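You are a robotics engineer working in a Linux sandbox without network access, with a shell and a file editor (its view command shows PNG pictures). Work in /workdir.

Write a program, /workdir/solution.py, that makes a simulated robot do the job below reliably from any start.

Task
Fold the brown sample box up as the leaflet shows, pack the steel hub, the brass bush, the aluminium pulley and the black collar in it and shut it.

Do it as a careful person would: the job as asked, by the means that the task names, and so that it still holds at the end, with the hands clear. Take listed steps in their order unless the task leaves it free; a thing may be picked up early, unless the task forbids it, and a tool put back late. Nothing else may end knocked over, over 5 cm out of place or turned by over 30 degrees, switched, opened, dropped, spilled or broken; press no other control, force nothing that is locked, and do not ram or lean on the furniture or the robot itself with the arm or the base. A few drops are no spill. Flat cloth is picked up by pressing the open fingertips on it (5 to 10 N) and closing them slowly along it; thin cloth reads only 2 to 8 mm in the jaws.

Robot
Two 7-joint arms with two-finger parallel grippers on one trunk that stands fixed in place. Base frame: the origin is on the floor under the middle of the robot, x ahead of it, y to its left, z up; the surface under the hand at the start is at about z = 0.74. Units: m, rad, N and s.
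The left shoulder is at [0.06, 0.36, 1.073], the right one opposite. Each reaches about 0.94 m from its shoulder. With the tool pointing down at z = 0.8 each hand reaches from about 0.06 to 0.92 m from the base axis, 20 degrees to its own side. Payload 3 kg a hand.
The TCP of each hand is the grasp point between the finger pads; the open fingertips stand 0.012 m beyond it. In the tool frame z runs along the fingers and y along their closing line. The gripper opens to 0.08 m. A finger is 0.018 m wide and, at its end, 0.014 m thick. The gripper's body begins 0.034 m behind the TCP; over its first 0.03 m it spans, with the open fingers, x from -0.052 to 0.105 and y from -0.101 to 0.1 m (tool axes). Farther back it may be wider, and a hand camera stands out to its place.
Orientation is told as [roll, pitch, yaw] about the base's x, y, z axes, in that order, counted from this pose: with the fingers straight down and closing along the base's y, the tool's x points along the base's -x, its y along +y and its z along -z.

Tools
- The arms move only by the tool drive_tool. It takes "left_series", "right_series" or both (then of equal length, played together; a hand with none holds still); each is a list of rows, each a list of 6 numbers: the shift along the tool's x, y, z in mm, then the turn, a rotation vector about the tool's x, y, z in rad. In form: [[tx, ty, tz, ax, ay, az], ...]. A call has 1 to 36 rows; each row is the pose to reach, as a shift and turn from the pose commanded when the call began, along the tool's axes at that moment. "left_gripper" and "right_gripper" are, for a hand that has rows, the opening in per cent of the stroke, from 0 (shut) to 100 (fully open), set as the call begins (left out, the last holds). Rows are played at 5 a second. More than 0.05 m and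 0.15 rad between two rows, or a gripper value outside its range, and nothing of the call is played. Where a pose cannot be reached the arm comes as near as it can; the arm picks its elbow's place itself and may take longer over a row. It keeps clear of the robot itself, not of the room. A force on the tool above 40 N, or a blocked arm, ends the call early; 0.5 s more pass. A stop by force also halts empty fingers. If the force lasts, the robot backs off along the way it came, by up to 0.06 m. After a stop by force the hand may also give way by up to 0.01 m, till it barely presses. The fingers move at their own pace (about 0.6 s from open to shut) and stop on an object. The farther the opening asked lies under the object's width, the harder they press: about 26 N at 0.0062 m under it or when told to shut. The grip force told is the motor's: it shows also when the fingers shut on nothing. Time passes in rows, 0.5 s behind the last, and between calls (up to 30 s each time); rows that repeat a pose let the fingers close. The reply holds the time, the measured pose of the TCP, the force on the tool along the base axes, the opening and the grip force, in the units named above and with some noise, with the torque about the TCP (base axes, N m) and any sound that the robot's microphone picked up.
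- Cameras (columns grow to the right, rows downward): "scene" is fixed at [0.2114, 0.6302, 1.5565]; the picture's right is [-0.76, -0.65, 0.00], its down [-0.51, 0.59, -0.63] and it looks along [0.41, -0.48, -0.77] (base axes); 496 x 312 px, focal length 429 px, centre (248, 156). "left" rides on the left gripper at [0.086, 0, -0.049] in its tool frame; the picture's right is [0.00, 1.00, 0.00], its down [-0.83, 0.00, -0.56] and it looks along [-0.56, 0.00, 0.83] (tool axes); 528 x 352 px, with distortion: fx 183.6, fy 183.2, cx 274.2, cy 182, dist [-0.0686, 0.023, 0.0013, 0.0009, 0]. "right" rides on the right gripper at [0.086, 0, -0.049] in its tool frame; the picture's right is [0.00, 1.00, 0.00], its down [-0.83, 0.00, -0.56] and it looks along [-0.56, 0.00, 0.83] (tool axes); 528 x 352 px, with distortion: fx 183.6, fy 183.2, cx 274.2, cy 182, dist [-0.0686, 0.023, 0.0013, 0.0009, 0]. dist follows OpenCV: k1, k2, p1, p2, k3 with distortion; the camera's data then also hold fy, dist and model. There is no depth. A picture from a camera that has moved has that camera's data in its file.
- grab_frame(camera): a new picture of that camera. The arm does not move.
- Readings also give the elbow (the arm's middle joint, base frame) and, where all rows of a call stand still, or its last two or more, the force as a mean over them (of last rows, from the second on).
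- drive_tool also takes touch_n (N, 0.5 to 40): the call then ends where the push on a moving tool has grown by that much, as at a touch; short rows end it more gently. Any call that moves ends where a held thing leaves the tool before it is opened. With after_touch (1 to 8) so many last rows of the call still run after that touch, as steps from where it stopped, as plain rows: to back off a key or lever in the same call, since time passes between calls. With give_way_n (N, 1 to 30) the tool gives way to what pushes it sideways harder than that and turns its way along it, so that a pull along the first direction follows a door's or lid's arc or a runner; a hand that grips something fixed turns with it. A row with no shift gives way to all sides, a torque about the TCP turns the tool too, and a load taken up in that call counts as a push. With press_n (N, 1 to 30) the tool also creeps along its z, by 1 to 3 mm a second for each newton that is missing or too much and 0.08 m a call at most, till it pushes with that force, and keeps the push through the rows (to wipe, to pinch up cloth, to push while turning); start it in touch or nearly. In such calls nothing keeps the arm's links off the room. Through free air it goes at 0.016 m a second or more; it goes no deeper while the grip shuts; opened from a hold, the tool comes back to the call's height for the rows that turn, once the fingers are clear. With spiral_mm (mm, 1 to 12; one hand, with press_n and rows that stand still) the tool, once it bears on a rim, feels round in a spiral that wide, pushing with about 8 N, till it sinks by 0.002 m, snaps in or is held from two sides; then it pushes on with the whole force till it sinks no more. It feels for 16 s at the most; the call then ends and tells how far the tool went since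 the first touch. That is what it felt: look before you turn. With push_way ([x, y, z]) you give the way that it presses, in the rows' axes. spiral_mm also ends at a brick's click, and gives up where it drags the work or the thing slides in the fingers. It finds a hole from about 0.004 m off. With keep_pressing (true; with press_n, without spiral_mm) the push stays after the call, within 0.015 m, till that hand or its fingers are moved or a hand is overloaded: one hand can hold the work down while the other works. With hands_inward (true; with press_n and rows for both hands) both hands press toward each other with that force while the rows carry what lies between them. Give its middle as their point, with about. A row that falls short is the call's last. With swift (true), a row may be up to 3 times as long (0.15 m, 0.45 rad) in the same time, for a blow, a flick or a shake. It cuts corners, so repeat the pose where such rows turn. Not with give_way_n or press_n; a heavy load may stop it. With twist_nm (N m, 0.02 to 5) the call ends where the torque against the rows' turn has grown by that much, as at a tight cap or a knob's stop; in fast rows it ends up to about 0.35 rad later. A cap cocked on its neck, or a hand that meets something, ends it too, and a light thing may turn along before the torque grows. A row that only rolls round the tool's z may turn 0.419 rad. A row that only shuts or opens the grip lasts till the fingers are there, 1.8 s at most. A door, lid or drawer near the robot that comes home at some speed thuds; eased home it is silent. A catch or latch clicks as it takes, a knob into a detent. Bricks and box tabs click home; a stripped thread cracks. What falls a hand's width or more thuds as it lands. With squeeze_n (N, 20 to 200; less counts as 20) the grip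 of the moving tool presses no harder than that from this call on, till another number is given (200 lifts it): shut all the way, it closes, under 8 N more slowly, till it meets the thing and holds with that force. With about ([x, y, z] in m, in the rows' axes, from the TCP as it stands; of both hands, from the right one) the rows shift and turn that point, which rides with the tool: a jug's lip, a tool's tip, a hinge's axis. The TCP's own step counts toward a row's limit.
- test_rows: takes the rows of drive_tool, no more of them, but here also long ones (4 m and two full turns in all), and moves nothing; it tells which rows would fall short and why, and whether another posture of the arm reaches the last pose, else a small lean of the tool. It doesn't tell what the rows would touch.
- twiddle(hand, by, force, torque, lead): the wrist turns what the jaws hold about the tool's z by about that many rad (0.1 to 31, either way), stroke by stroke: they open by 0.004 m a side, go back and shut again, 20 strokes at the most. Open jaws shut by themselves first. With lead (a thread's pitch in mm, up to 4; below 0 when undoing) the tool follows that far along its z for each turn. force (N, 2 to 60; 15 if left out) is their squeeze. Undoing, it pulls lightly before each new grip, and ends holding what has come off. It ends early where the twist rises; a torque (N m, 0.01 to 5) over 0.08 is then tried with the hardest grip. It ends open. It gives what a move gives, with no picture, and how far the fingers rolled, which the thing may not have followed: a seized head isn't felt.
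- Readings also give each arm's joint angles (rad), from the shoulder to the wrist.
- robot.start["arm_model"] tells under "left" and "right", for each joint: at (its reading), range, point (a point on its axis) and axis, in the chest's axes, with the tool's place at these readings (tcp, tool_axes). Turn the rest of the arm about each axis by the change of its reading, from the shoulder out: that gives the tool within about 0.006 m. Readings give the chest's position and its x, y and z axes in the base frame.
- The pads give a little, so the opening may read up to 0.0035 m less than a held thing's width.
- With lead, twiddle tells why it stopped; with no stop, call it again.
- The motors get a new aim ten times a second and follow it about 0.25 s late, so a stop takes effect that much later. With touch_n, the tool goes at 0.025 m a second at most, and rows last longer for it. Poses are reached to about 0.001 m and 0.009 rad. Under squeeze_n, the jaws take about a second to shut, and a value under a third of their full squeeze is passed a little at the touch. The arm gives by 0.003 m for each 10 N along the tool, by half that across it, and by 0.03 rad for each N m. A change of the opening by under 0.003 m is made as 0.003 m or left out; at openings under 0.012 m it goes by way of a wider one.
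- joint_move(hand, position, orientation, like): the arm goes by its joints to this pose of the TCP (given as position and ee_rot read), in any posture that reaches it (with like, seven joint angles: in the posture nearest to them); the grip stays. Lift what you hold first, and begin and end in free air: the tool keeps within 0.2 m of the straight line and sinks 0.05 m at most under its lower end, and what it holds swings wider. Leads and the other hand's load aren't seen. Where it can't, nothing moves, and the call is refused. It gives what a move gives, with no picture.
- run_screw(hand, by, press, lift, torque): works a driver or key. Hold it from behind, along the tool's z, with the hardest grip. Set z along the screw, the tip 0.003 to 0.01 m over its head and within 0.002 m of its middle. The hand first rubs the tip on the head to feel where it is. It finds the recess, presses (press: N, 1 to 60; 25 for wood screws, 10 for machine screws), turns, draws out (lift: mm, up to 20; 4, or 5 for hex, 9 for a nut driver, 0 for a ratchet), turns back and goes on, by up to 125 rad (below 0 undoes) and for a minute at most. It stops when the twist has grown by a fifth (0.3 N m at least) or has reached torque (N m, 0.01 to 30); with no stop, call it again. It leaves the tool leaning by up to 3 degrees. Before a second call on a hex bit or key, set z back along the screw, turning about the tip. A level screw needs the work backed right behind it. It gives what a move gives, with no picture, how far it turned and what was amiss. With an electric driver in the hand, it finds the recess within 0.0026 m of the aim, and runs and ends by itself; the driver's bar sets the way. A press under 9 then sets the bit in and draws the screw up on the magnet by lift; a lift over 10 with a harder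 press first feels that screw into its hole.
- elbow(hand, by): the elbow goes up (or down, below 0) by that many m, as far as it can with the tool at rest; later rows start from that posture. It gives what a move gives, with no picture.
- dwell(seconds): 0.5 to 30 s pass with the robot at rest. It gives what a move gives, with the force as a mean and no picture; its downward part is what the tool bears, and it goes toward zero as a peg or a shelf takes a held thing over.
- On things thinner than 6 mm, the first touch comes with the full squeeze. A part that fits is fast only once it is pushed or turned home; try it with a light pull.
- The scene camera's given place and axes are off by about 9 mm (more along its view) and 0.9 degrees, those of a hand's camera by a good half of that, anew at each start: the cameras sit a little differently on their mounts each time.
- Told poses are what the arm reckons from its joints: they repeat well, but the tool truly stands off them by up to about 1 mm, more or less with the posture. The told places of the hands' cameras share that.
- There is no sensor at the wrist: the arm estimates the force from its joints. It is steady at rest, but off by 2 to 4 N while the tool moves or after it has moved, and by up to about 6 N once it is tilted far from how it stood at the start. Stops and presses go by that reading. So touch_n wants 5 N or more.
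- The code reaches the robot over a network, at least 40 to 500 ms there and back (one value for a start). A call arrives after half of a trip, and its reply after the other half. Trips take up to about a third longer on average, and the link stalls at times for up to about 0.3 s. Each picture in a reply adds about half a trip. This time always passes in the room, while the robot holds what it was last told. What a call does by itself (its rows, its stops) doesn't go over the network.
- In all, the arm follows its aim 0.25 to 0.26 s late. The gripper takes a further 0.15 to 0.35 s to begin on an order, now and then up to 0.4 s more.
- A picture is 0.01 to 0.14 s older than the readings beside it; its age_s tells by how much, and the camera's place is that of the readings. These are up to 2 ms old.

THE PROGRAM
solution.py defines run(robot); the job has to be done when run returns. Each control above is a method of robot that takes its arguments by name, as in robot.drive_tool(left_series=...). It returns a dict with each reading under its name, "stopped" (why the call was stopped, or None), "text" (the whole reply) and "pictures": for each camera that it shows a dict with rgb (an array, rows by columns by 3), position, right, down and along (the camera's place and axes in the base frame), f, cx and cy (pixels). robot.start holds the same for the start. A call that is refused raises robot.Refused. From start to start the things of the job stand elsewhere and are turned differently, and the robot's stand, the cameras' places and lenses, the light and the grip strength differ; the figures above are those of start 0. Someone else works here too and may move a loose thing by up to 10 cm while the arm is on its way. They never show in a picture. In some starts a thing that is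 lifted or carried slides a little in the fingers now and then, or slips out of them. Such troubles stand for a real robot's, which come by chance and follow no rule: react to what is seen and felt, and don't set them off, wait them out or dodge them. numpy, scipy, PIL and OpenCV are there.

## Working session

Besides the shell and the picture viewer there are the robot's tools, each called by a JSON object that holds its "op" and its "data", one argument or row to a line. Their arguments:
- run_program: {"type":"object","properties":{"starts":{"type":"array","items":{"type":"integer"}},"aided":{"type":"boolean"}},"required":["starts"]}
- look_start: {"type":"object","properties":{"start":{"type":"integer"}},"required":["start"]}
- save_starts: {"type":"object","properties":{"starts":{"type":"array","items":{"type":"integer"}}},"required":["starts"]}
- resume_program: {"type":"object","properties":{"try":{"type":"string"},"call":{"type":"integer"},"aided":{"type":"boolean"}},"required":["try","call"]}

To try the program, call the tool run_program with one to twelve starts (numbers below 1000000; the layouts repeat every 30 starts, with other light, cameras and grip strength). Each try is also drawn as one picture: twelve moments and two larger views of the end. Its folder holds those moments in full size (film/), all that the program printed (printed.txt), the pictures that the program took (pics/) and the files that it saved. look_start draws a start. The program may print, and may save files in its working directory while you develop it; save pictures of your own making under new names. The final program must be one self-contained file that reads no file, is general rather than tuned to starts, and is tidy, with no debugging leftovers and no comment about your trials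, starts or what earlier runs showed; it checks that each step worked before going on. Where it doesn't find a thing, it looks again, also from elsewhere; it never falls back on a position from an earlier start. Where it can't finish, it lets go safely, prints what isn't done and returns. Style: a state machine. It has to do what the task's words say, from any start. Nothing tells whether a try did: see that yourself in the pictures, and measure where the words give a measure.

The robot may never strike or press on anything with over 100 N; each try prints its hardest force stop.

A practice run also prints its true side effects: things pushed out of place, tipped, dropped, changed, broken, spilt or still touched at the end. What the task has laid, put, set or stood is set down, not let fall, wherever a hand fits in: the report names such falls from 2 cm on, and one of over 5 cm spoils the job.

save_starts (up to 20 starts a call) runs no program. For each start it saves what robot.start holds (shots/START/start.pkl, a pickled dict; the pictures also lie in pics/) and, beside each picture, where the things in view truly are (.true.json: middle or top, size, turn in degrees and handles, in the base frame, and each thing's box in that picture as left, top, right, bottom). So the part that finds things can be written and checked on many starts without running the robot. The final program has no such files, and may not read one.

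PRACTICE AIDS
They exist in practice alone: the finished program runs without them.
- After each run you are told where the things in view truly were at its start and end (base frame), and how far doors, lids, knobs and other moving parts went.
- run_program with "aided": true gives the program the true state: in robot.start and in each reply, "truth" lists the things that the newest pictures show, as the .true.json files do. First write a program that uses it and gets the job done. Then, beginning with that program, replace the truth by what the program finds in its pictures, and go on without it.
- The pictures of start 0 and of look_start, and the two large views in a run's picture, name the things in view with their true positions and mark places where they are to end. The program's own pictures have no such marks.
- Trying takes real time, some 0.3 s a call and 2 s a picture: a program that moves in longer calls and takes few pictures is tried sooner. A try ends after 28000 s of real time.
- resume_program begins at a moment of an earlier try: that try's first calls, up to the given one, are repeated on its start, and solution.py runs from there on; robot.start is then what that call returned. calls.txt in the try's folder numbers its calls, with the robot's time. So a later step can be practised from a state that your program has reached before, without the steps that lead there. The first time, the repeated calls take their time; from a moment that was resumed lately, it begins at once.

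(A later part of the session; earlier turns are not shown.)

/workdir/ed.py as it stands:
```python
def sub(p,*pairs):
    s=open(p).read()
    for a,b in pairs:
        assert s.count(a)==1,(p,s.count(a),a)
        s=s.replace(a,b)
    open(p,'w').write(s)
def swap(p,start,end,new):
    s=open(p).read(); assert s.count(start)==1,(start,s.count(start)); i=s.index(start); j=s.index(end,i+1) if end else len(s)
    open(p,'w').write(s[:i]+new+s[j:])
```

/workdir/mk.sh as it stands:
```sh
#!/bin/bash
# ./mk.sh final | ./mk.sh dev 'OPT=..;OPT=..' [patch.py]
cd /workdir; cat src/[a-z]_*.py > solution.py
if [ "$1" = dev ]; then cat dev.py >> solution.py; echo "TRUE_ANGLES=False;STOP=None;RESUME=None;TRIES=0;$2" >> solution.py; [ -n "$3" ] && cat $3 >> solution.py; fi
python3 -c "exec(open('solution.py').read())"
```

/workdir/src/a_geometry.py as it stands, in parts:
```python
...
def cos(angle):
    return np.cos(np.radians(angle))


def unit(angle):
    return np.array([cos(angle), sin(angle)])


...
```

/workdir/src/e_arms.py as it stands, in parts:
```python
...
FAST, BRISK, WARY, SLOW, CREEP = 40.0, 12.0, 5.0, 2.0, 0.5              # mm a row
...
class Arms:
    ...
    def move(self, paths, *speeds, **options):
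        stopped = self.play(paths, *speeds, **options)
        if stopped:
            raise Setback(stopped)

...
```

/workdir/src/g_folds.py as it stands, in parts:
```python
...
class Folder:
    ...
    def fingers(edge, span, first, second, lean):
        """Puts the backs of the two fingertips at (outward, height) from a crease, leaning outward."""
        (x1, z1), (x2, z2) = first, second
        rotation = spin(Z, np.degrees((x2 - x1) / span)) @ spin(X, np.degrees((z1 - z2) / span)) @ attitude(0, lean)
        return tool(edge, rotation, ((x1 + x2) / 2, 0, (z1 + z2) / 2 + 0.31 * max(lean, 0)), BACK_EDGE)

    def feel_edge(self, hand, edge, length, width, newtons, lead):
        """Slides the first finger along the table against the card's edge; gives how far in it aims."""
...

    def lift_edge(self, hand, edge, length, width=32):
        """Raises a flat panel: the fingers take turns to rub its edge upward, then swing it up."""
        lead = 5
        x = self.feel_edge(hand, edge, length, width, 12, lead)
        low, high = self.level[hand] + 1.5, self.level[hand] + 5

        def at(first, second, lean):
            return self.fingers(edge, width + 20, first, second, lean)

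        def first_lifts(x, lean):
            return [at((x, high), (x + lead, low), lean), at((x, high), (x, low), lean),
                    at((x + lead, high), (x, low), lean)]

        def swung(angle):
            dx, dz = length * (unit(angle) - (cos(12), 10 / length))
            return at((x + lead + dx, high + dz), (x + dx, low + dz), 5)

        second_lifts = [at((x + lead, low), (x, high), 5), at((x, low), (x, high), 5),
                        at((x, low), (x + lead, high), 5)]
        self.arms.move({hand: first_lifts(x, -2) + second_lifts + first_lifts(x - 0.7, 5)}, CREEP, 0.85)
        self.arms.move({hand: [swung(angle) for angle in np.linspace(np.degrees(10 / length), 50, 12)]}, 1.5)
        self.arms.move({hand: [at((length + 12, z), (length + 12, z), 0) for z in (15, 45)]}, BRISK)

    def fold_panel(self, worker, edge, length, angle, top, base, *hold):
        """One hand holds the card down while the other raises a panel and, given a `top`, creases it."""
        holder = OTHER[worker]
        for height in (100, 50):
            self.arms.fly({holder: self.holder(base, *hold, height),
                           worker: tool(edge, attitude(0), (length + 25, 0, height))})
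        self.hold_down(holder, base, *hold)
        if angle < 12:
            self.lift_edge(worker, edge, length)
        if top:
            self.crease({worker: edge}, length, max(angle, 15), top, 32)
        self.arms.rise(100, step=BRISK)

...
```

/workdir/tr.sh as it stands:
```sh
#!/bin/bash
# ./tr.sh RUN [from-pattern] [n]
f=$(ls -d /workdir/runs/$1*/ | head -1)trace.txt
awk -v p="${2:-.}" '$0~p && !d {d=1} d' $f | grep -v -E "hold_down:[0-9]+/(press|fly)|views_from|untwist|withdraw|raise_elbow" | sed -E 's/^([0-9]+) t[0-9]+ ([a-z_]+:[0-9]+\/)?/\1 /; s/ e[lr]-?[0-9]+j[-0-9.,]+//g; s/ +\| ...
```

```bash
cd /workdir; grep -E "^3(1[7-9]|2[0-9]|3[01]) " runs/096_start13/trace.txt | cut -c1-150; grep -h -A2 -E "lift_edge:[0-9]+ " runs/08[89]_*/trace.txt | grep -E "lift_edge" | sed -E 's/^[0-9]+ t[0-9]+ [a-z_:0-9]+\///' | awk '{print $2,$4,$5}' | paste - - - - | cut -c1-200 | head -24
```

```text
317 t772 hold_down:882/fly:651 R(43.4,209.5,32.5)F(-2,0,1)w56 |  
318 t774 hold_down:883/press:701 R(43.1,208.9,10.5)F(-2,1,3)w56 |  
319 t777 hold_down:883/press:703 R(43.5,209.0,6.1)F(-2,1,5)w56 |  
320 t778 hold_down:883/press:709 R(43.7,209.2,5.8)F(-4,-3,15)w56 |  
321 t779 hold_down:883/press:709 R(43.7,208.8,5.8)F(-4,-3,19)w56 |  
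322 t780 hold_down:883/press:709 R(43.7,208.8,5.7)F(-4,-5,21)w56 |  
323 t782 feel_edge:906/fly:651 L(-139.3,206.6,30.2)F(2,-1,0)w32 |  
324 t784 lift_edge:923/feel_edge:907 L(-139.3,206.5,4.3)F(1,-1,1)w32 |  
325 t787 lift_edge:923/feel_edge:908 L(-139.3,206.6,0.3)F(-0,-1,5)w32 |  
326 t789 feel_edge:910/slide:901 L(-139.2,206.2,1.1)F(2,2,3)w31 |  
327 t792 feel_edge:913/slide:901 L(-133.9,206.5,1.1)F(-4,-1,4)w32 |  
328 t793 feel_edge:913/slide:901 L(-133.5,206.5,0.9)F(-9,-1,6)w31 |  
329 t795 feel_edge:913/slide:901 L(-133.2,206.6,1.2)F(-11,-0,7)w31 |  
330 t802 fold_panel:951/lift_edge:939 L(-132.1,207.2,2.7)F(-3,-1,-3)w31 | Lw9 
331 t810 fold_panel:951/lift_edge:939 L(-130.6,206.7,4.6)F(0,-1,-0)w32 | Lw-0 
L(-143.6,-0.8,3.3)F(-3,2,-1)w32 Ls10 	L(-144.0,-2.2,3.7)F(-2,1,-3)w32 Ls12 	L(-129.8,-2.7,31.7)F(-5,2,1)w32 Ls47 	L(-161.1,-3.2,44.6)F(1,0,0)w32 Ls21 
R(143.3,-0.5,4.1)F(9,-0,-4)w32 Rs11 	R(143.2,-0.1,3.7)F(7,1,-3)w31 Rs14 	R(125.9,-0.2,30.9)F(5,0,-3)w32 Rs54 	R(155.8,0.3,45.4)F(-2,-0,-2)w32 Rs25 
L(-143.8,0.6,2.8)F(-3,1,-2)w32 Ls10 	L(-144.5,-0.4,3.0)F(-0,-1,-3)w32  	L(-129.4,-1.2,30.7)F(-5,-2,-2)w32 Ls49 	L(-161.6,-1.9,44.7)F(2,-2,-1)w32 Ls21 
R(143.6,1.0,5.8)F(8,-1,-0)w32 Rs12 	R(142.9,1.2,5.8)F(7,2,-1)w32 Rs15 	R(125.3,1.7,32.9)F(5,-1,-1)w32 Rs55 	R(157.1,3.2,45.9)F(-2,1,-1)w32 Rs25 
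L(-144.0,-0.6,3.9)F(-4,3,-1)w32 Ls10 	L(-143.6,-1.5,4.3)F(-5,2,-2)w32 Ls11 	L(-129.8,-1.4,31.6)F(-7,1,3)w32 Ls47 	L(-158.4,-2.4,44.8)F(-2,2,-0)w32 Ls21 
R(143.4,-1.0,3.3)F(10,-2,-2)w32 Rs10 	R(143.2,-0.3,3.0)F(7,-2,-2)w32 Rs14 	R(126.0,-0.3,30.9)F(6,-1,-0)w32 Rs54 	R(155.3,2.1,44.6)F(1,-2,-1)w32 Rs24 
L(-143.1,-0.1,3.4)F(-5,-1,-2)w32 Ls10 	L(-143.2,-1.1,3.2)F(-5,-1,-3)w32 Ls14 	L(-127.3,-0.9,30.6)F(-4,-2,-4)w32 Ls51 	L(-160.8,-1.5,45.6)F(-1,-0,0)w32 Ls23 
R(143.4,-0.7,4.2)F(7,-1,-1)w32 Rs11 	R(142.6,-0.1,3.6)F(6,-0,-1)w32 Rs15 	R(125.4,0.2,30.6)F(5,-1,-2)w32 Rs54 	R(156.3,2.2,45.4)F(-0,0,0)w32 Rs24 
L(-143.6,-1.3,3.0)F(-3,3,-1)w32 Ls10 	L(-143.4,-1.7,3.3)F(-4,0,-2)w32 Ls12 	L(-128.9,-1.9,30.8)F(-5,2,-1)w32 Ls50 	L(-160.0,-2.7,45.6)F(1,1,-1)w32 Ls22 
R(143.4,-0.4,4.0)F(7,-1,-2)w32 Rs10 	R(142.8,0.0,3.8)F(9,1,-4)w31 Rs14 	R(125.1,0.0,31.2)F(4,1,-3)w32 Rs55 	R(155.3,1.7,44.7)F(-0,1,-1)w32 Rs25 
L(-144.0,-0.1,2.7)F(-4,0,0)w32 Ls10 	L(-143.9,-0.5,3.0)F(-3,-1,-1)w32 Ls11 	L(-128.6,-0.2,30.7)F(-6,0,2)w32 Ls49 	L(-160.6,-1.8,45.2)F(0,-1,1)w32 Ls21 
R(143.3,-0.6,4.6)F(10,-1,-1)w32 Rs12 	R(142.5,0.1,4.5)F(9,0,-2)w32 Rs16 	R(125.1,-0.4,31.1)F(5,0,-1)w32 Rs55 	R(155.9,2.0,45.2)F(-2,1,-1)w32 Rs25 
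L(-144.7,0.5,2.8)F(-2,-1,-1)w32 Ls8 	L(-144.3,-0.5,2.8)F(-3,-1,-3)w32 Ls11 	L(-129.5,-0.4,30.6)F(-6,0,-2)w32 Ls49 	L(-161.0,-1.2,44.8)F(0,0,-1)w32 Ls21 
R(143.3,0.3,5.6)F(6,2,-2)w32 Rs12 	R(142.6,0.8,5.2)F(5,3,-1)w32 Rs16 	R(124.9,0.9,31.9)F(3,1,-3)w32 Rs56 	R(157.1,2.5,45.8)F(-2,2,-1)w32 Rs25 
L(-143.5,-0.8,3.2)F(-4,1,-3)w32 Ls10 	L(-143.5,-1.6,3.9)F(-3,1,-4)w32 Ls13 	L(-129.3,-1.6,31.4)F(-5,-0,-1)w32 Ls49 	L(-160.8,-2.7,45.4)F(-1,-1,-2)w32 Ls21 
R(143.4,-1.2,5.7)F(10,-1,-3)w32 Rs12 	R(143.2,-0.7,5.6)F(8,0,-2)w32 Rs15 	R(126.0,-0.7,32.2)F(5,-1,-2)w32 Rs54 	R(155.2,0.2,45.6)F(-0,0,-1)w32 Rs24 
L(-143.9,-0.6,3.3)F(-4,3,0)w32 Ls10 	L(-143.8,-1.1,3.3)F(-4,-1,-2)w32 Ls11 	L(-128.5,-1.0,30.8)F(-6,1,0)w32 Ls49 	L(-158.5,-1.9,44.8)F(-1,1,0)w32 Ls22 
R(143.3,0.2,4.9)F(8,-2,-2)w32 Rs11 	R(142.6,0.7,5.4)F(6,-2,-4)w31 Rs16 	R(125.3,0.7,31.5)F(1,-1,-2)w31 Rs55 	R(156.8,2.3,46.4)F(-0,-0,-0)w31 Rs25 
```

```bash
cd /workdir; cat > /tmp/e.py <<'EOF'
from ed import *
swap('src/g_folds.py',"    def lift_edge(","    def fold_panel(",'''    def lift_edge(self, hand, edge, length, width=32):
        """Raises a flat panel: the fingers take turns to rub its edge upward, then swing it up."""
        lead = 5
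        x = self.feel_edge(hand, edge, length, width, 14, lead)
        low, high = self.level[hand] + 1.5, self.level[hand] + 5

        def at(first, second, lean):
            return self.fingers(edge, width + 20, first, second, lean)

        def first_lifts(x, lean):
            return [at((x, high), (x + lead, low), lean), at((x, high), (x, low), lean),
                    at((x + lead, high), (x, low), lean)]

        def second_lifts(x, lean):
            return [at((x + lead, low), (x, high), lean), at((x, low), (x, high), lean),
                    at((x, low), (x + lead, high), lean)]

        def swung(x, angle):
            dx, dz = length * (unit(angle) - (cos(12), 10 / length))
            return at((x + lead + dx, high + dz), (x + dx, low + dz), 5)

        self.arms.move({hand: first_lifts(x - 0.3, -2) + second_lifts(x - 1.2, 5) + first_lifts(x - 2, 5)}, CREEP, 0.85)
        self.arms.move({hand: [swung(x - 1.5, angle) for angle in np.linspace(np.degrees(10 / length), 50, 12)]}, 1.5)
        self.arms.move({hand: [at((length + 12, z), (length + 12, z), 0) for z in (15, 45)]}, BRISK)

''')
EOF
python3 /tmp/e.py; ./mk.sh dev 'TRUE_ANGLES=True;TRIES=1;RESUME=("095_start13",290)'
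```

```text
(no output)
```

{"op": "resume_program", "data": {
  "try": "095_start13",
  "call": 290,
  "aided": true
}}

```text
start 13: the program ran to its end; ended at 1242 s after 205 calls; force stops 0; side effects: none; picture: runs/097_start13/film.png
truly, at the start (base frame, m): brown sample box middle [0.508, 0.151, 0.741], turned 0.0 degrees; steel hub middle [0.575, -0.122, 0.75], turned 137.0 degrees; brown sample box inside top [0.508, 0.153, 0.743], turned 0.0 degrees; brass bush middle [0.431, -0.043, 0.75], turned -177.0 degrees; aluminium pulley middle [0.55, -0.251, 0.75], turned -21.0 degrees; black collar middle [0.46, -0.185, 0.748], turned 71.0 degrees; brown sample box back wall middle [0.508, 0.252, 0.741], turned to -0.0 degrees (shut 90.0, open 0.0); brown sample box right back ear middle [0.618, 0.252, 0.741], turned to 0.0 degrees (shut 90.0, open 0.0); brown sample box right side middle [0.619, 0.152, 0.741], turned to 0.0 degrees (shut 90.0, open 0.0); brown sample box lid middle [0.508, 0.348, 0.741], turned to 0.0 degrees (shut 90.0, open 0.0); brown sample box right lid wing middle [0.608, 0.351, 0.741], turned to 0.0 degrees (shut 90.0, open 0.0); brown sample box left back ear middle [0.398, 0.251, 0.741], turned to 0.0 degrees (shut 90.0, open 0.0); brown sample box left side middle [0.398, 0.151, 0.741], turned to 0.0 degrees (shut 90.0, open 0.0); brown sample box left lid wing middle [0.407, 0.35, 0.741], turned to 0.0 degrees (shut 90.0, open 0.0); brown sample box front wall middle [0.509, 0.051, 0.741], turned to -0.0 degrees (shut 90.0, open 0.0); brown sample box right front ear middle [0.619, 0.049, 0.741], turned to -0.0 degrees (shut 90.0, open 0.0)
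truly, at the end (base frame, m): brown sample box middle [0.442, -0.113, 0.741], turned -35.0 degrees; steel hub middle [0.612, -0.168, 0.75], turned 136.0 degrees; brown sample box inside top [0.443, -0.112, 0.743], turned -35.0 degrees; brass bush middle [0.484, -0.283, 0.75], turned 163.0 degrees; aluminium pulley middle [0.55, -0.251, 0.75], turned -21.0 degrees; black collar middle [0.4, -0.259, 0.748], turned 71.0 degrees; brown sample box lid flap middle [0.569, 0.071, 0.881], turned to 57.7 degrees (shut 90.0, open 0.0); brown sample box wall top middle [0.4, -0.174, 0.79], turned to 80.1 degrees (shut 90.0, open 0.0); leaflet middle [0.846, 0.263, 0.873], turned -79.0 degrees; brown sample box front wall middle [0.398, -0.176, 0.766], turned to 89.5 degrees (shut 90.0, open 0.0); brown sample box inner wall middle [0.402, -0.17, 0.767], turned to 98.9 degrees (shut 90.0, open 0.0); brown sample box left lid wing middle [0.465, 0.066, 0.833], turned to 89.6 degrees (shut 90.0, open 0.0); brown sample box lid middle [0.538, 0.027, 0.817], turned to -0.7 degrees (shut 90.0, open 0.0); brown sample box right lid wing middle [0.6, -0.027, 0.833], turned to 93.0 degrees (shut 90.0, open 0.0); brown sample box right side middle [0.513, -0.162, 0.766], turned to 88.9 degrees (shut 90.0, open 0.0); brown sample box left side middle [0.37, -0.064, 0.766], turned to 88.9 degrees (shut 90.0, open 0.0)
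truly, parts that move: brown sample box back wall turns from 90 (shut) to 0 (open) degrees: -0 at the start, -0.1 to -0 on the way, -0 at the end; brown sample box right back ear turns from 90 (shut) to 0 (open) degrees: 0 at the start, 0 to 85.1 on the way, 84.7 at the end; brown sample box right side turns from 90 (shut) to 0 (open) degrees: 0 at the start, 0 to 88.9 on the way, 88.9 at the end; brown sample box lid turns from 90 (shut) to 0 (open) degrees: 0 at the start, -0.7 to 11.4 on the way, -0.7 at the end; brown sample box right lid wing turns from 90 (shut) to 0 (open) degrees: 0 at the start, 0 to 156 on the way, 93 at the end; brown sample box left back ear turns from 90 (shut) to 0 (open) degrees: 0 at the start, 0 to 85.1 on the way, 84.7 at the end; brown sample box left side turns from 90 (shut) to 0 (open) degrees: 0 at the start, 0 to 88.9 on the way, 88.9 at the end; brown sample box left lid wing turns from 90 (shut) to 0 (open) degrees: 0 at the start, 0 to 150.5 on the way, 89.6 at the end
[290] == fold_wings Ls89 Rs89 Lf90 Rf90 Lb84 Rb84 F90 Top80 In99
[376] == fold_flap Ls89 Rs89 Lf90 Rf90 Lb84 Rb84 F90 Top80 In99 Lw90 Rw93
[410] == fold_back Ls89 Rs89 Lf90 Rf90 Lb84 Rb84 F90 Top80 In99 Lw90 Rw93 Fl58
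Setback while folding the back wall up: the back stands at -0 degrees
Not done: folding the back wall up, packing the parts, shutting the lid
[495] end Ls89 Rs89 Lf90 Rf90 Lb85 Rb85 F90 Top80 In99 Lw90 Rw93 Fl58 clicks0 [171.3  60.5  10. ] [ 131.4 -106.9   10. ] [167.5 -43.1  10. ] [  48.7 -135.     8. ]
```

```bash
cd /workdir; ./tr.sh 097 "lift_edge" 190 150 | grep -v -E "feel_edge|slide|press:|drag|fly:"
```

```text
331 lift_edge:941 L(-131.4,207.6,2.8)F(-6,1,-1)w32 | Lw12 
332 lift_edge:941 L(-131.6,206.8,2.8)F(-4,-1,-2)w31 | Lw13 
333 lift_edge:942 L(-118.1,206.8,23.1)F(-6,-1,-2)w31 | Lw52 Rw2 
334 lift_edge:943 L(-147.8,206.3,45.0)F(1,-0,-1)w32 | Lw23 
336 crease:980 L(-137.1,206.0,4.1)F(-0,-0,-0)w32
337 crease:981 L(-114.9,206.0,24.1)F(-6,-0,2)w32 | Lw56 
338 crease:982 L(-97.4,205.8,26.7)F(-4,-1,-2)w32 | Lw80 
339 crease:986 L(-68.3,206.4,13.0)F(-1,1,5)w32 | Lw150 
340 wait:577
341 crease:988 L(-130.1,205.7,90.2)F(1,-1,-2)w32 | Lw90 
342 rise:697 R(41.3,207.7,88.0)F(-2,1,0)w56
# [345] look err(0.3,1.2,0.1) fit0.77 Lw90+1
362 lift_edge:941 R(130.5,208.0,5.9)F(13,-1,-1)w32 | Rw15 
363 lift_edge:941 R(129.4,208.4,7.0)F(9,3,0)w31 | Rw22 
364 lift_edge:942 R(114.1,208.5,26.4)F(6,1,0)w32 | Rw59 
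365 lift_edge:943 R(142.5,209.5,44.9)F(-1,1,-1)w32 | Rw27 
367 crease:980 R(132.7,210.0,4.4)F(-0,1,1)w32
368 crease:981 R(110.2,209.3,23.4)F(4,2,-2)w32 | Rw64 
369 crease:982 R(93.1,210.3,28.9)F(3,-0,0)w32 | Rw90 
370 crease:986 R(66.2,210.2,13.3)F(2,1,5)w32 | Rw154 
371 wait:577 | Rw156 
372 crease:988 R(125.3,209.4,90.9)F(-2,1,-2)w32 | Rw93 
373 rise:697 L(-43.4,208.7,88.1)F(2,-0,-1)w56
# [376] look err(-0.1,1.0,-0.0) fit0.76 Rw93+2
# [376] == fold_flap Ls89 Rs89 Lf90 Rf90 Lb84 Rb84 F90 Top80 In99 Lw90 Rw93
# [379] look err(-0.2,1.3,0.0) fit0.76 Fl0+1
396 lift_edge:941 L(0.0,316.4,5.0)F(2,12,1)w32 | Fl13 
397 lift_edge:941 L(-0.0,316.1,5.3)F(-1,12,-0)w32 | Fl18 
398 lift_edge:942 L(0.1,300.7,26.3)F(-1,8,2)w32 | Fl57 
399 lift_edge:943 L(-1.0,328.4,45.3)F(1,-0,-2)w32 | Fl26 
401 crease:980 L(-0.7,318.7,4.6)F(2,1,0)w32
402 crease:981 L(-1.4,295.8,23.8)F(0,2,-1)w32 | Fl64 
403 crease:982 L(-0.7,278.2,28.4)F(2,4,-1)w32 | Fl90 
404 crease:986 L(-0.1,273.9,28.0)F(1,6,-0)w32 | Fl98 
405 wait:577
406 crease:988 L(-0.5,311.2,90.3)F(1,-1,-2)w32 | Fl58 
407 rise:697 R(-0.3,151.2,87.7)F(-2,1,0)w56
# [410] look err(0.1,0.9,0.0) fit0.74 Fl58-0
# [410] == fold_back Ls89 Rs89 Lf90 Rf90 Lb84 Rb84 F90 Top80 In99 Lw90 Rw93 Fl58
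# [413] look err(0.1,0.9,0.1) fit0.76 B-0-0
415 raise_back:1126 L(-0.2,320.3,24.5)F(1,-2,1)w0 R(0.6,-71.5,12.9)F(-1,1,2)w40
416 grip:690 R(0.2,-73.1,12.6)F(-1,1,1)w9 | In100 
417 raise_back:1130 R(0.5,-73.1,13.7)F(-2,0,0)w9
418 raise_back:1131 L(1.2,263.0,11.6)F(2,-0,-0)w0
419 raise_back:1132 L(-1.1,261.1,13.8)F(1,2,-1)w0 R(0.4,-73.3,12.5)F(-2,-2,4)w9 | Lid5 
420 raise_back:1133 L(-0.9,73.2,167.8)F(3,2,-0)w0 | Lid11 
421 raise_back:1133 L(-0.7,58.7,167.6)F(2,2,-0)w0
422 wait:577
423 raise_back:1135 L(0.1,327.2,104.4)F(1,-2,-0)w0 | Lb85 Rb85 Top79 
424 grip:690 R(0.3,-72.9,12.3)F(-1,1,-1)w11 | Top78 In101 
425 press_front:1094 R(0.2,-70.8,14.3)F(-2,1,-2)w15
426 press_front:1095 R(0.2,-73.3,13.2)F(-2,3,0)w10
432 press_front:1094 R(0.1,-71.4,14.0)F(-2,1,-1)w15 | F90 Top80 In99 
433 press_front:1095 R(-0.4,-72.8,13.5)F(-2,2,1)w10
438 press_front:1094 R(-0.1,-71.3,13.5)F(-1,2,-1)w15
439 press_front:1095 R(-0.8,-72.7,13.2)F(-2,2,0)w10
444 press_front:1094 R(-0.6,-70.7,14.1)F(-2,1,-1)w14
445 press_front:1095 R(-0.4,-72.8,13.1)F(-2,3,1)w10
450 press_front:1094 R(-0.1,-70.6,14.1)F(-1,1,-2)w15 | Top80 In99 
451 press_front:1095 R(-0.5,-73.1,13.5)F(-1,2,0)w10
457 press_front:1094 R(-0.1,-71.6,14.0)F(-2,1,0)w14
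458 press_front:1095 R(-0.6,-72.7,12.6)F(-2,1,1)w10
465 press_front:1094 R(0.2,-71.3,14.0)F(-0,2,-1)w15 | Top81 In98 
466 press_front:1095 R(-0.5,-72.8,13.0)F(-1,2,1)w10
473 press_front:1094 R(0.3,-71.6,14.0)F(-2,1,0)w15 | Top82 In97 
474 press_front:1095 R(-0.1,-72.9,13.0)F(-2,2,1)w10
479 press_front:1094 R(-0.2,-71.2,13.7)F(-1,1,0)w14
480 press_front:1095 R(0.2,-73.4,13.0)F(-2,1,1)w13 | Top80 In99 
481 press_front:1094 R(-0.3,-71.3,14.0)F(-1,0,0)w15
482 press_front:1095 R(-0.8,-72.7,13.5)F(-1,1,3)w10 | In100 
487 press_front:1104 R(-0.9,-72.8,14.3)F(-2,0,-0)w19 | In99 
488 rise:697 R(-1.0,-64.3,88.2)F(-1,1,-1)w19 | Lid-1 
# [491] look err(-0.0,9.5,0.0) fit0.60 B-0+31 Lid-1+12
!! Setback while folding the back wall up: the back stands at -0 degrees
!! Not done: folding the back wall up, packing the parts, shutting the lid
# [495] end Ls89 Rs89 Lf90 Rf90 Lb85 Rb85 F90 Top80 In99 Lw90 Rw93 Fl58 clicks0 [171.3  60.5  10. ] [ 131.4 -106.9   10. ] [167.5 -43.1  10. ] [  48.7
```

```bash
cd /workdir; sed -n 597,612p steps.py | cut -c1-220; for r in 065 076 077; do f=$(ls -d runs/$r*/ | head -1); grep -o "Top=[0-9.]*" $f/printed.txt | tr '\n' ' '; echo; done
```

```text
def raise_lid(b,top=12,wait=10):
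    F=b.F=truebox2(b.r); E=F@T(rot('z',90))
    P=lambda F,z: tip(F,ori(0),[0,-73.3,z])
    tilt=lambda a: F@T(p=[0,-.078,0])@T(rot('x',a))@T(p=[0,.078,0])
    turn(b,right=P(F,70),left=RW(E,320,80)); b.air(left=RW(E,310,30),left_gripper=0)
    b.go(right=P(F,22),right_gripper=50,step=0.01)
    b.go(right=P(F,22),right_gripper=0,squeeze_n=50,hold=4)
    b.go(right=P(tilt(10),23),astep=0.02); lg(b,'tilt')
    b.go(left=[RW(E,290,17),RW(E,254,17)],step=0.005); lg(b,'under')
    b.go(right=P(F,22),left=RW(E,254,19),astep=0.02); lg(b,'down')
    at=lambda B,L,s=126: LP(E,B,L,s)
    for path in ([(3,5),(10,9),(20,12),(35,13)],[(50,13),(65,13),(80,12)],[(90,top)]):
        b.go(left=[at(*p) for p in path],step=0.008); print(path[-1],angs(b),force(b,'left').round(),force(b,'right').round())
    b.r=b.robot.dwell(seconds=wait)
    b.go(left=[at(75,5),at(60,0),at(45,0),at(28,0)],step=0.015); b.go(left=[RW(E,320,110),RW(E,320,200)])
    b.go(right=P(F,22),right_gripper=50,hold=2); b.go(right=P(F,120)); look(b); lg(b,'raised')
Top=79.5 Top=79.5 Top=79.5 
Top=77.1 Top=77.2 Top=77.1 Top=77.1 Top=77.1 Top=77.1 Top=77.1 Top=77.1 Top=77.1 Top=77.1 Top=77.1 Top=77.1 Top=77.1 Top=77.1 Top=77.1 Top=77.1 
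Top=77.1 Top=77.1 Top=77.1 Top=77.1 Top=77.1 Top=77.1 Top=77.1 Top=77.1 Top=77.1 Top=77.1 Top=77.1 Top=77.1 Top=77.1 Top=77.1 Top=77.1 Top=77.1 
```

```bash
cd /workdir; cat src/c_vision.py
```

```text
# ---------------------------------------------------------------- seeing the box

CARD_TINT, TABLE_TINT = 0.12, -0.05   # (red - blue) / (red + blue): over this card, under that table


class Camera:
    """What is learnt about a hand's camera: its colour balance and how it sits on its mount."""

    def __init__(self):
        self.balance = None
        self.mount = np.zeros(6)


class View:
    """One picture, freed of its distortion and colour cast."""

    def __init__(self, camera, picture):
        self.camera = camera
        self.told = frame(np.column_stack([picture[axis] for axis in ('right', 'down', 'along')]),
                          1000 * np.array(picture['position']) - TABLE_TOP)
        self.focal = np.array([picture['f'], picture['fy']])
        self.centre = np.array([picture['cx'], picture['cy']]) - 0.5
        lens = np.array([[self.focal[0], 0, self.centre[0]], [0, self.focal[1], self.centre[1]], [0, 0, 1]])
        rgb = cv2.undistort(picture['rgb'].astype(np.float32), lens, np.array(picture['dist'], float)) + 2
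        if camera.balance is None:
            camera.balance = self.finger_colour(rgb)
        self.rgb = cv2.GaussianBlur(rgb / camera.balance, (0, 0), 0.6)
        red, blue = self.rgb[..., 0], self.rgb[..., 2]
        self.tint = (red - blue) / (red + blue)
        self.shade = np.log(self.rgb.mean(axis=2))
        smooth = cv2.GaussianBlur(self.tint, (0, 0), 1.0)
        self.evidence = (smooth > CARD_TINT).astype(np.float32) - (smooth < TABLE_TINT)

    def finger_colour(self, rgb):
        """The colour of the grey links of the open fingers, which serves as white."""
        patches = []
        for side in (-1, 1):
            u, v = (self.centre + self.focal * (0.80 * side, 0.75)).astype(int)
            patches.append(rgb[v - 10:v + 10, u - 10:u + 10].reshape(-1, 3))
        pixels = np.concatenate(patches)
        return np.median(pixels / pixels.mean(axis=1, keepdims=True), axis=0).astype(np.float32)

    def place(self, mount=None):
        mount = self.camera.mount if mount is None else mount
        return self.told @ frame(Rotation.from_rotvec(mount[3:], degrees=True).as_matrix(), mount[:3])

    def project(self, points, mount=None):
        place = self.place(mount)
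        local = (points - place[:3, 3]) @ place[:3, :3]
        return local[..., :2] / np.maximum(local[..., 2:], 5.0) * self.focal + self.centre

    def holds(self, pixels, border=0):
        limit = np.array(self.tint.shape[::-1]) - 1 - border
        return ((pixels >= border) & (pixels <= limit)).all(axis=-1)


def sample(image, pixels):
    return cv2.remap(image, pixels.astype(np.float32), None, cv2.INTER_LINEAR, borderMode=cv2.BORDER_REPLICATE)


def silhouette(view, box):
    mask = np.zeros(view.tint.shape, np.uint8)
    corners = [carry(matrix, points) for matrix, points in zip(panel_frames(box), CORNERS)]
    pixels = np.round(8 * view.project(np.concatenate(corners))).astype(np.int32)
    for panel in np.split(pixels, np.cumsum([len(points) for points in corners])[:-1]):
        cv2.fillConvexPoly(mask, cv2.convexHull(panel), 1, shift=3)
    return mask


def overlap(views, box):
    """Card pixels less table pixels that the box would cover."""
    return sum(float(view.evidence[silhouette(view, box) > 0].sum()) for view in views)


def climb(score, values, keys, steps):
    """Pattern search: changes one value at a time while the score grows."""
    best = score(values)
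    for step in steps:
        improved = True
        while improved:
            improved = False
            for key in keys:
                for sign in (1, -1):
                    trial = {**values, key: values[key] + sign * step * (0.4 if key == 'yaw' else 1)}
                    result = score(trial)
                    if result > best:
                        best, values, improved = result, trial, True
                        break
    return values, best


def contours(view, box):
    """The rim samples that bound the box in a view.

    Gives their numbers, pixels and outward normals, and whether the table lies behind them.
    """
    frames = panel_frames(box)
    eye = view.place()[:3, 3]
    points = edge_points(frames)
    ways = np.einsum('nij,nj->ni', frames[EDGE_PANEL, :3, :3], EDGE_WAY)
    aside = np.cross(points - eye, ways)
    aside /= np.linalg.norm(aside, axis=1, keepdims=True)
    behind = [first_hit(frames, eye, points + sign * 0.25 * aside) for sign in (1, -1)]
    aside[behind[1] > behind[0]] *= -1
    pixels = view.project(points)
    chosen = np.flatnonzero((np.maximum(*behind) > 7) & (np.abs(np.minimum(*behind)) < 4) & view.holds(pixels, 6))
    points, pixels, aside = points[chosen], pixels[chosen], aside[chosen]
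    normals = (view.project(points + ways[chosen]) - pixels)[:, ::-1] * (1, -1)
    normals *= np.sign(((view.project(points + aside) - pixels) * normals).sum(axis=1, keepdims=True))
    normals /= np.linalg.norm(normals, axis=1, keepdims=True) + 1e-9
    pixel_size = np.linalg.norm(points - eye, axis=1, keepdims=True) / view.focal[0]
    free = np.isinf(first_hit(frames, eye, points + 3 * pixel_size * aside)) & np.isinf(np.maximum(*behind)[chosen])
    return chosen, pixels, normals, free


def border_offsets(view, pixels, normals, reach):
    """How far along each normal card gives way to table; nan where it doesn't."""
    offsets = np.arange(-reach - 2.5, reach + 2.6, 0.5)
    tints = sample(view.tint, pixels[:, None] + offsets[:, None] * normals[:, None])
    inside, outside = tints[:, :-10], tints[:, 10:]
    contrast = np.where((inside > CARD_TINT) & (outside < TABLE_TINT), tints[:, 3:-7] - tints[:, 7:-3], 0)
    rows, best = np.arange(len(pixels)), contrast.argmax(axis=1)
    window = tints[rows[:, None], best[:, None] + np.arange(11)]
    share = np.clip((window - window[:, -1:]) / (window[:, :1] - window[:, -1:] + 1e-6), 0, 1)
    found = offsets[best] + 0.5 * (share.sum(axis=1) - 0.5) - 0.25
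    return np.where(contrast[rows, best] > 0.05, found, np.nan)


def matches(view, box, reach):
    """The rim samples whose edge was found: (numbers, found pixels, normals), and how many were sought."""
    chosen, pixels, normals, free = contours(view, box)
    chosen, pixels, normals = chosen[free], pixels[free], normals[free]
    if not len(chosen):
        return (chosen, pixels, normals), 0
    offsets = border_offsets(view, pixels, normals, reach)
    good = np.isfinite(offsets)
    return (chosen[good], (pixels + offsets[:, None] * normals)[good], normals[good]), len(chosen)


def refine(views, box, keys, cameras=(), reaches=(7, 3, 2)):
    """Fits the named values, and the mounts of the given cameras, to the edges in the views.

    Gives the box and the share of its outline that lies on an edge.
    """
    spread = np.array([50.0] * len(keys) + [4, 4, 4, 0.5, 0.5, 0.5] * len(cameras))
    prior = np.array([box[key] for key in keys] + [0.0] * 6 * len(cameras))
    values = np.concatenate([prior[:len(keys)]] + [camera.mount for camera in cameras])

    def misses(trial, found):
        frames = panel_frames({**box, **dict(zip(keys, trial))})
        mounts = dict(zip(cameras, trial[len(keys):].reshape(-1, 6)))
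        return np.concatenate([
            ((view.project(edge_points(frames, chosen), mounts.get(view.camera)) - pixels) * normals).sum(axis=1)
            for view, (chosen, pixels, normals) in zip(views, found)])

    for reach in reaches:
        found, sought = zip(*(matches(view, box, reach) for view in views))
        values = least_squares(lambda trial: np.append(misses(trial, found), 2 * (trial - prior) / spread), values,
                               loss='soft_l1', f_scale=reach / 5, max_nfev=15).x
        box = {**box, **dict(zip(keys, values))}
        for camera, mount in zip(cameras, values[len(keys):].reshape(-1, 6)):
            camera.mount = mount
    return box, (np.abs(misses(values, found)) < 1.5).sum() / max(sum(sought), 50)


def find_blank(views):
    """The flat blank, wherever it lies."""
    def score(box):
        return overlap(views, box)

    guesses = [climb(score, new_box(520, y, yaw), POSE, (40, 20)) for y in (50, 300) for yaw in range(0, 360, 60)]
    box, _ = climb(score, max(guesses, key=lambda guess: guess[1])[0], POSE, (10, 5, 2.5))
    return box


def locate(views, box, creases=()):
    """The box near where it last was, with the angles of the named creases measured anew."""
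    def score(trial):
        return overlap(views, trial)

    for _ in range(2):
        box, _ = climb(score, box, POSE, (16, 8, 4, 2))
        for name in creases:
            box = max(({**box, name: angle} for angle in range(0, 121, 6)), key=score)
    return refine(views, box, POSE + tuple(creases))
```

```bash
cd /workdir; cat src/d_bench.py; sed -n 60,140p src/f_plan.py
```

```text
# ---------------------------------------------------------------- seeing the table and the parts

CELL = 4.0
GRID_ORIGIN = np.array([100.0, -760.0])
GRID = GRID_ORIGIN + CELL * np.moveaxis(np.indices((270, 430)), 0, -1)

# name: (radius, height of the outer rim, radius of the bore, height, place in the box)
PARTS = {
    'steel hub': (24, 7, 5.5, 20, (-30, -28)),
    'aluminium pulley': (24, 20, 4, 20, (30, 24)),
    'black collar': (20, 17, 10, 17, (36, -30)),
    'brass bush': (16, 21, 9, 21, (-36, 24)),
}


def disc(radius):
    return cv2.getStructuringElement(cv2.MORPH_ELLIPSE, (2 * radius + 1,) * 2)


def distance_to(mask):
    return CELL * np.minimum(cv2.distanceTransform((~mask).astype(np.uint8), cv2.DIST_L2, 5), 500)


def look_up(grid_map, points):
    cells = np.round((np.asarray(points) - GRID_ORIGIN) / CELL).astype(int)
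    cells = np.clip(cells, 0, np.array(grid_map.shape) - 1)
    return grid_map[cells[..., 0], cells[..., 1]]


def covered(outlines):
    """The grid cells within the convex hull of each of the outlines."""
    mask = np.zeros(GRID.shape[:2], np.uint8)
    for outline in outlines:
        cells = np.round((outline - GRID_ORIGIN) / CELL).astype(np.int32)
        cv2.fillConvexPoly(mask, cv2.convexHull(np.ascontiguousarray(cells[:, ::-1])), 1)
    return mask > 0


def top_view(view, box, height):
    """A view laid on the grid: its tint, its shade, and where it shows something other than the box."""
    pixels = view.project(np.dstack([GRID, np.full(GRID.shape[:2], height)]))
    hidden = sample(cv2.dilate(silhouette(view, box), disc(3)), pixels) > 0
    above_fingers = pixels[..., 1] < view.centre[1] + 0.3 * view.focal[1]
    return sample(view.tint, pixels), sample(view.shade, pixels), view.holds(pixels, 2) & above_fingers & ~hidden


class Bench:
    """Where the table top ends and what stands on it for good."""

    def __init__(self, views, box):
        blue = np.zeros(GRID.shape[:2], bool)
        for view in views:
            tint, _, shown = top_view(view, box, 0.0)
            blue |= shown & (cv2.GaussianBlur(tint, (0, 0), 1.5) < TABLE_TINT)
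        _, labels = cv2.connectedComponents(cv2.morphologyEx(blue.astype(np.uint8), cv2.MORPH_OPEN, disc(4)))
        sizes = np.bincount(labels[labels > 0], minlength=1)
        if sizes.max() * CELL ** 2 < 400 ** 2:
            raise Setback('the table was not found')
        top = covered([GRID[labels == sizes.argmax()]])
        rear = (GRID[..., 0] > GRID[top][:, 0].min() + 250) & top.any(axis=0)
        card = distance_to(covered([edge_points(panel_frames(box))[:, :2]])) < 12
        standing = cv2.morphologyEx((rear & ~blue & ~card).astype(np.uint8), cv2.MORPH_OPEN, disc(14)) > 0
        self.margins = distance_to(~top) - distance_to(top)
        self.rooms = distance_to(standing) - distance_to(~standing)

    def margin(self, points):
        """How far points lie within the table's edge."""
        return look_up(self.margins, points)

    def room(self, points):
        """How far points lie from what stands on the table."""
        return look_up(self.rooms, points)


def spot_parts(views, box, bench):
    """Rough places of the small things that lie on the table."""
    strange, weight = np.zeros((2, *GRID.shape[:2]), np.float32)
    for view in views:
        tint, shade, shown = top_view(view, box, 12.0)
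        shown &= (bench.margins > 8) & (bench.rooms > 25)
        plain = (shown & (tint < TABLE_TINT)).astype(np.float32)
        usual_tint, usual_shade = (cv2.GaussianBlur(image * plain, (0, 0), 12) /
                                   (cv2.GaussianBlur(plain, (0, 0), 12) + 1e-6) for image in (tint, shade))
        unusual = np.clip((tint - usual_tint) / 0.12 + np.abs(shade - usual_shade) / 0.9, -0.3, 1)
        share = shown / (100 + np.linalg.norm(GRID - view.told[:2, 3], axis=-1)) ** 4
        strange += share * unusual
        weight += share
    strange = cv2.GaussianBlur(strange / (weight + 1e-20), (0, 0), 2.5)
    places = []
    while len(places) < len(PARTS) and strange.max() > 0.45:
        places.append(GRID[np.unravel_index(strange.argmax(), strange.shape)])
        strange[np.linalg.norm(GRID - places[-1], axis=-1) < 38] = 0
    return places


def ring_step(view, image, centres, radius, height):
    """The change of an image outward across a level circle round each centre."""
    circle = unit(np.arange(0, 360, 20)).T
    levels = []
    for size in (radius - 2, radius + 2):
        points = centres[:, None] + size * circle
        levels.append(sample(image, view.project(np.dstack([points, np.full(points.shape[:2], height)]))))
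    return levels[1] - levels[0]


def fit_part(view, place, span, floor=0.0):
    """The part that lies near a place, known by its dark bore and its rim: (name, centre), or None."""
    found = []
    for name, (radius, rim, bore, height, _) in PARTS.items():
        centre = np.array(place, float)
        for reach, step in ((span, 2.0), (2.0, 0.4)):
            offsets = np.arange(-reach, reach + 0.1, step)
            centres = centre + np.stack(np.meshgrid(offsets, offsets), axis=-1).reshape(-1, 2)
            dark = np.tanh(ring_step(view, view.shade, centres, bore, floor + height)).mean(axis=1)
            edge = np.tanh(np.abs(ring_step(view, view.shade, centres, radius, floor + rim))
                           + 4 * np.abs(ring_step(view, view.tint, centres, radius, floor + rim))).mean(axis=1)
            scores = np.maximum(dark, 0) * edge
            centre = centres[scores.argmax()]
        found.append((scores.max(), name, centre))
    score, name, centre = max(found, key=lambda entry: entry[0])
    return (name, centre) if score > 0.08 else None


def route(box, goal, bench):
    """Frames that lead the box to a pose in small steps, giving way to what stands on the table."""
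    outline = footprint(box)
    turn = (goal[2] - box['yaw'] + 270) % 360 - 270
    start, end = carry(box_frame(box), MIDDLE), carry(flat(*goal), MIDDLE)
    count = 1 + int(max(abs(turn) / 6, np.linalg.norm(end - start) / 25))
    frames = [box_frame(box)]
    for share in np.arange(1, count) / count:
        pose = flat(*(start + share * (end - start)), box['yaw'] + share * turn) @ flat(*-MIDDLE)
        while bench.room(carry(pose, outline)).min() < 25 and bench.margin(carry(pose, MIDDLE)) > 90:
            pose = flat(-4, 0) @ pose
        frames.append(pose)
    return frames + [flat(*goal)]


def choose_drag(box, frames, bench):
    """The hold that takes the box farthest along a route: (hand, point, azimuth in the box frame, frames)."""
    best, best_count = None, 1
    for hand in HANDS:
        for point, line, creases in DRAG_SPOTS:
            if max(abs(box[name]) for name in creases) > 8:
                continue
            for azimuth in (line + 90, line - 90):
                count = 0
                for pose in frames:
                    place = pose @ flat(*point, azimuth)
                    if (bench.margin(carry(place, [(0, 47), (0, -47)])).min() < 20
                            or bench.room(carry(place, HAND_OUTLINE)).min() < 10
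                            or reach_margin(hand, place[:2, 3]) < 15
                            or turn_margin(hand, bearing(place[:, 0])) < 35
                            or apart(frames[0], pose)[1] > 65):
                        break
                    count += 1
                if count > best_count:
                    best, best_count = (hand, point, azimuth, frames[:count]), count
    if best is None:
        raise Setback('there is no hold on the box to drag it by')
    return best


def parking_place(bench, busy, others, start):
    """A free place for a part; `busy` maps the distance from where the box will be worked on."""
    margins = [bench.margins - 35, bench.rooms - 70, busy - 32, reach_margin('right', GRID)]
    margins += [(np.linalg.norm(GRID - other, axis=-1) - 62) for other in others]
    slack = np.min(margins, axis=0)
    far_side = np.maximum(GRID[..., 1], 0)
    score = np.minimum(slack, 14) - 0.01 * np.linalg.norm(GRID - start, axis=-1) - 0.03 * far_side
    return GRID[np.unravel_index(score.argmax(), score.shape)]


def grasp_lean(place):
    """How far the right wrist has to lean back toward its shoulder to reach a place."""
    distance = np.linalg.norm(place - SHOULDER['right'])
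    return min(0.28 * (distance - 765), 33) if distance > 785 else 0.0


def grasp_attitude(place, lean, others, box, bench):
    """The attitude in which the right hand has most room to take or leave a part."""
    rims = edge_points(panel_frames(box))
    walls = rims[rims[:, 2] > 30, :2]

    def room(azimuth):
        hand = flat(*place, azimuth)
        body, fingers = carry(hand, HAND_OUTLINE), carry(hand, [(0, y) for y in (-47, -32, 32, 47)])
        gaps = [bench.room(body).min(), turn_margin('right', azimuth) - 35]
        gaps += [np.linalg.norm(fingers - other, axis=1).min() - 34 for other in others]
        gaps.append(np.linalg.norm(fingers[:, None] - rims[:, :2], axis=-1).min() + 5)
        if len(walls):
            gaps.append(np.linalg.norm(body[:, None] - walls, axis=-1).min() - 25)
        return min(*gaps, 20) - 0.02 * abs(azimuth - 240)

    outward = 360 + bearing(place - SHOULDER['right'])
    azimuth = max(outward + np.arange(-20, 21, 10) if lean else range(120, 420, 10), key=room)
    return attitude(azimuth, *-lean * unit(azimuth))


def round_part(base, rotation, place):
    """For each height of the fingers' lowest edge, the pose with the jaws round an upright part."""
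    return lambda height: tool(base, rotation, (*place, height + np.abs(rotation[2]) @ CAMERA_EDGE), (0, 0, 0))
```

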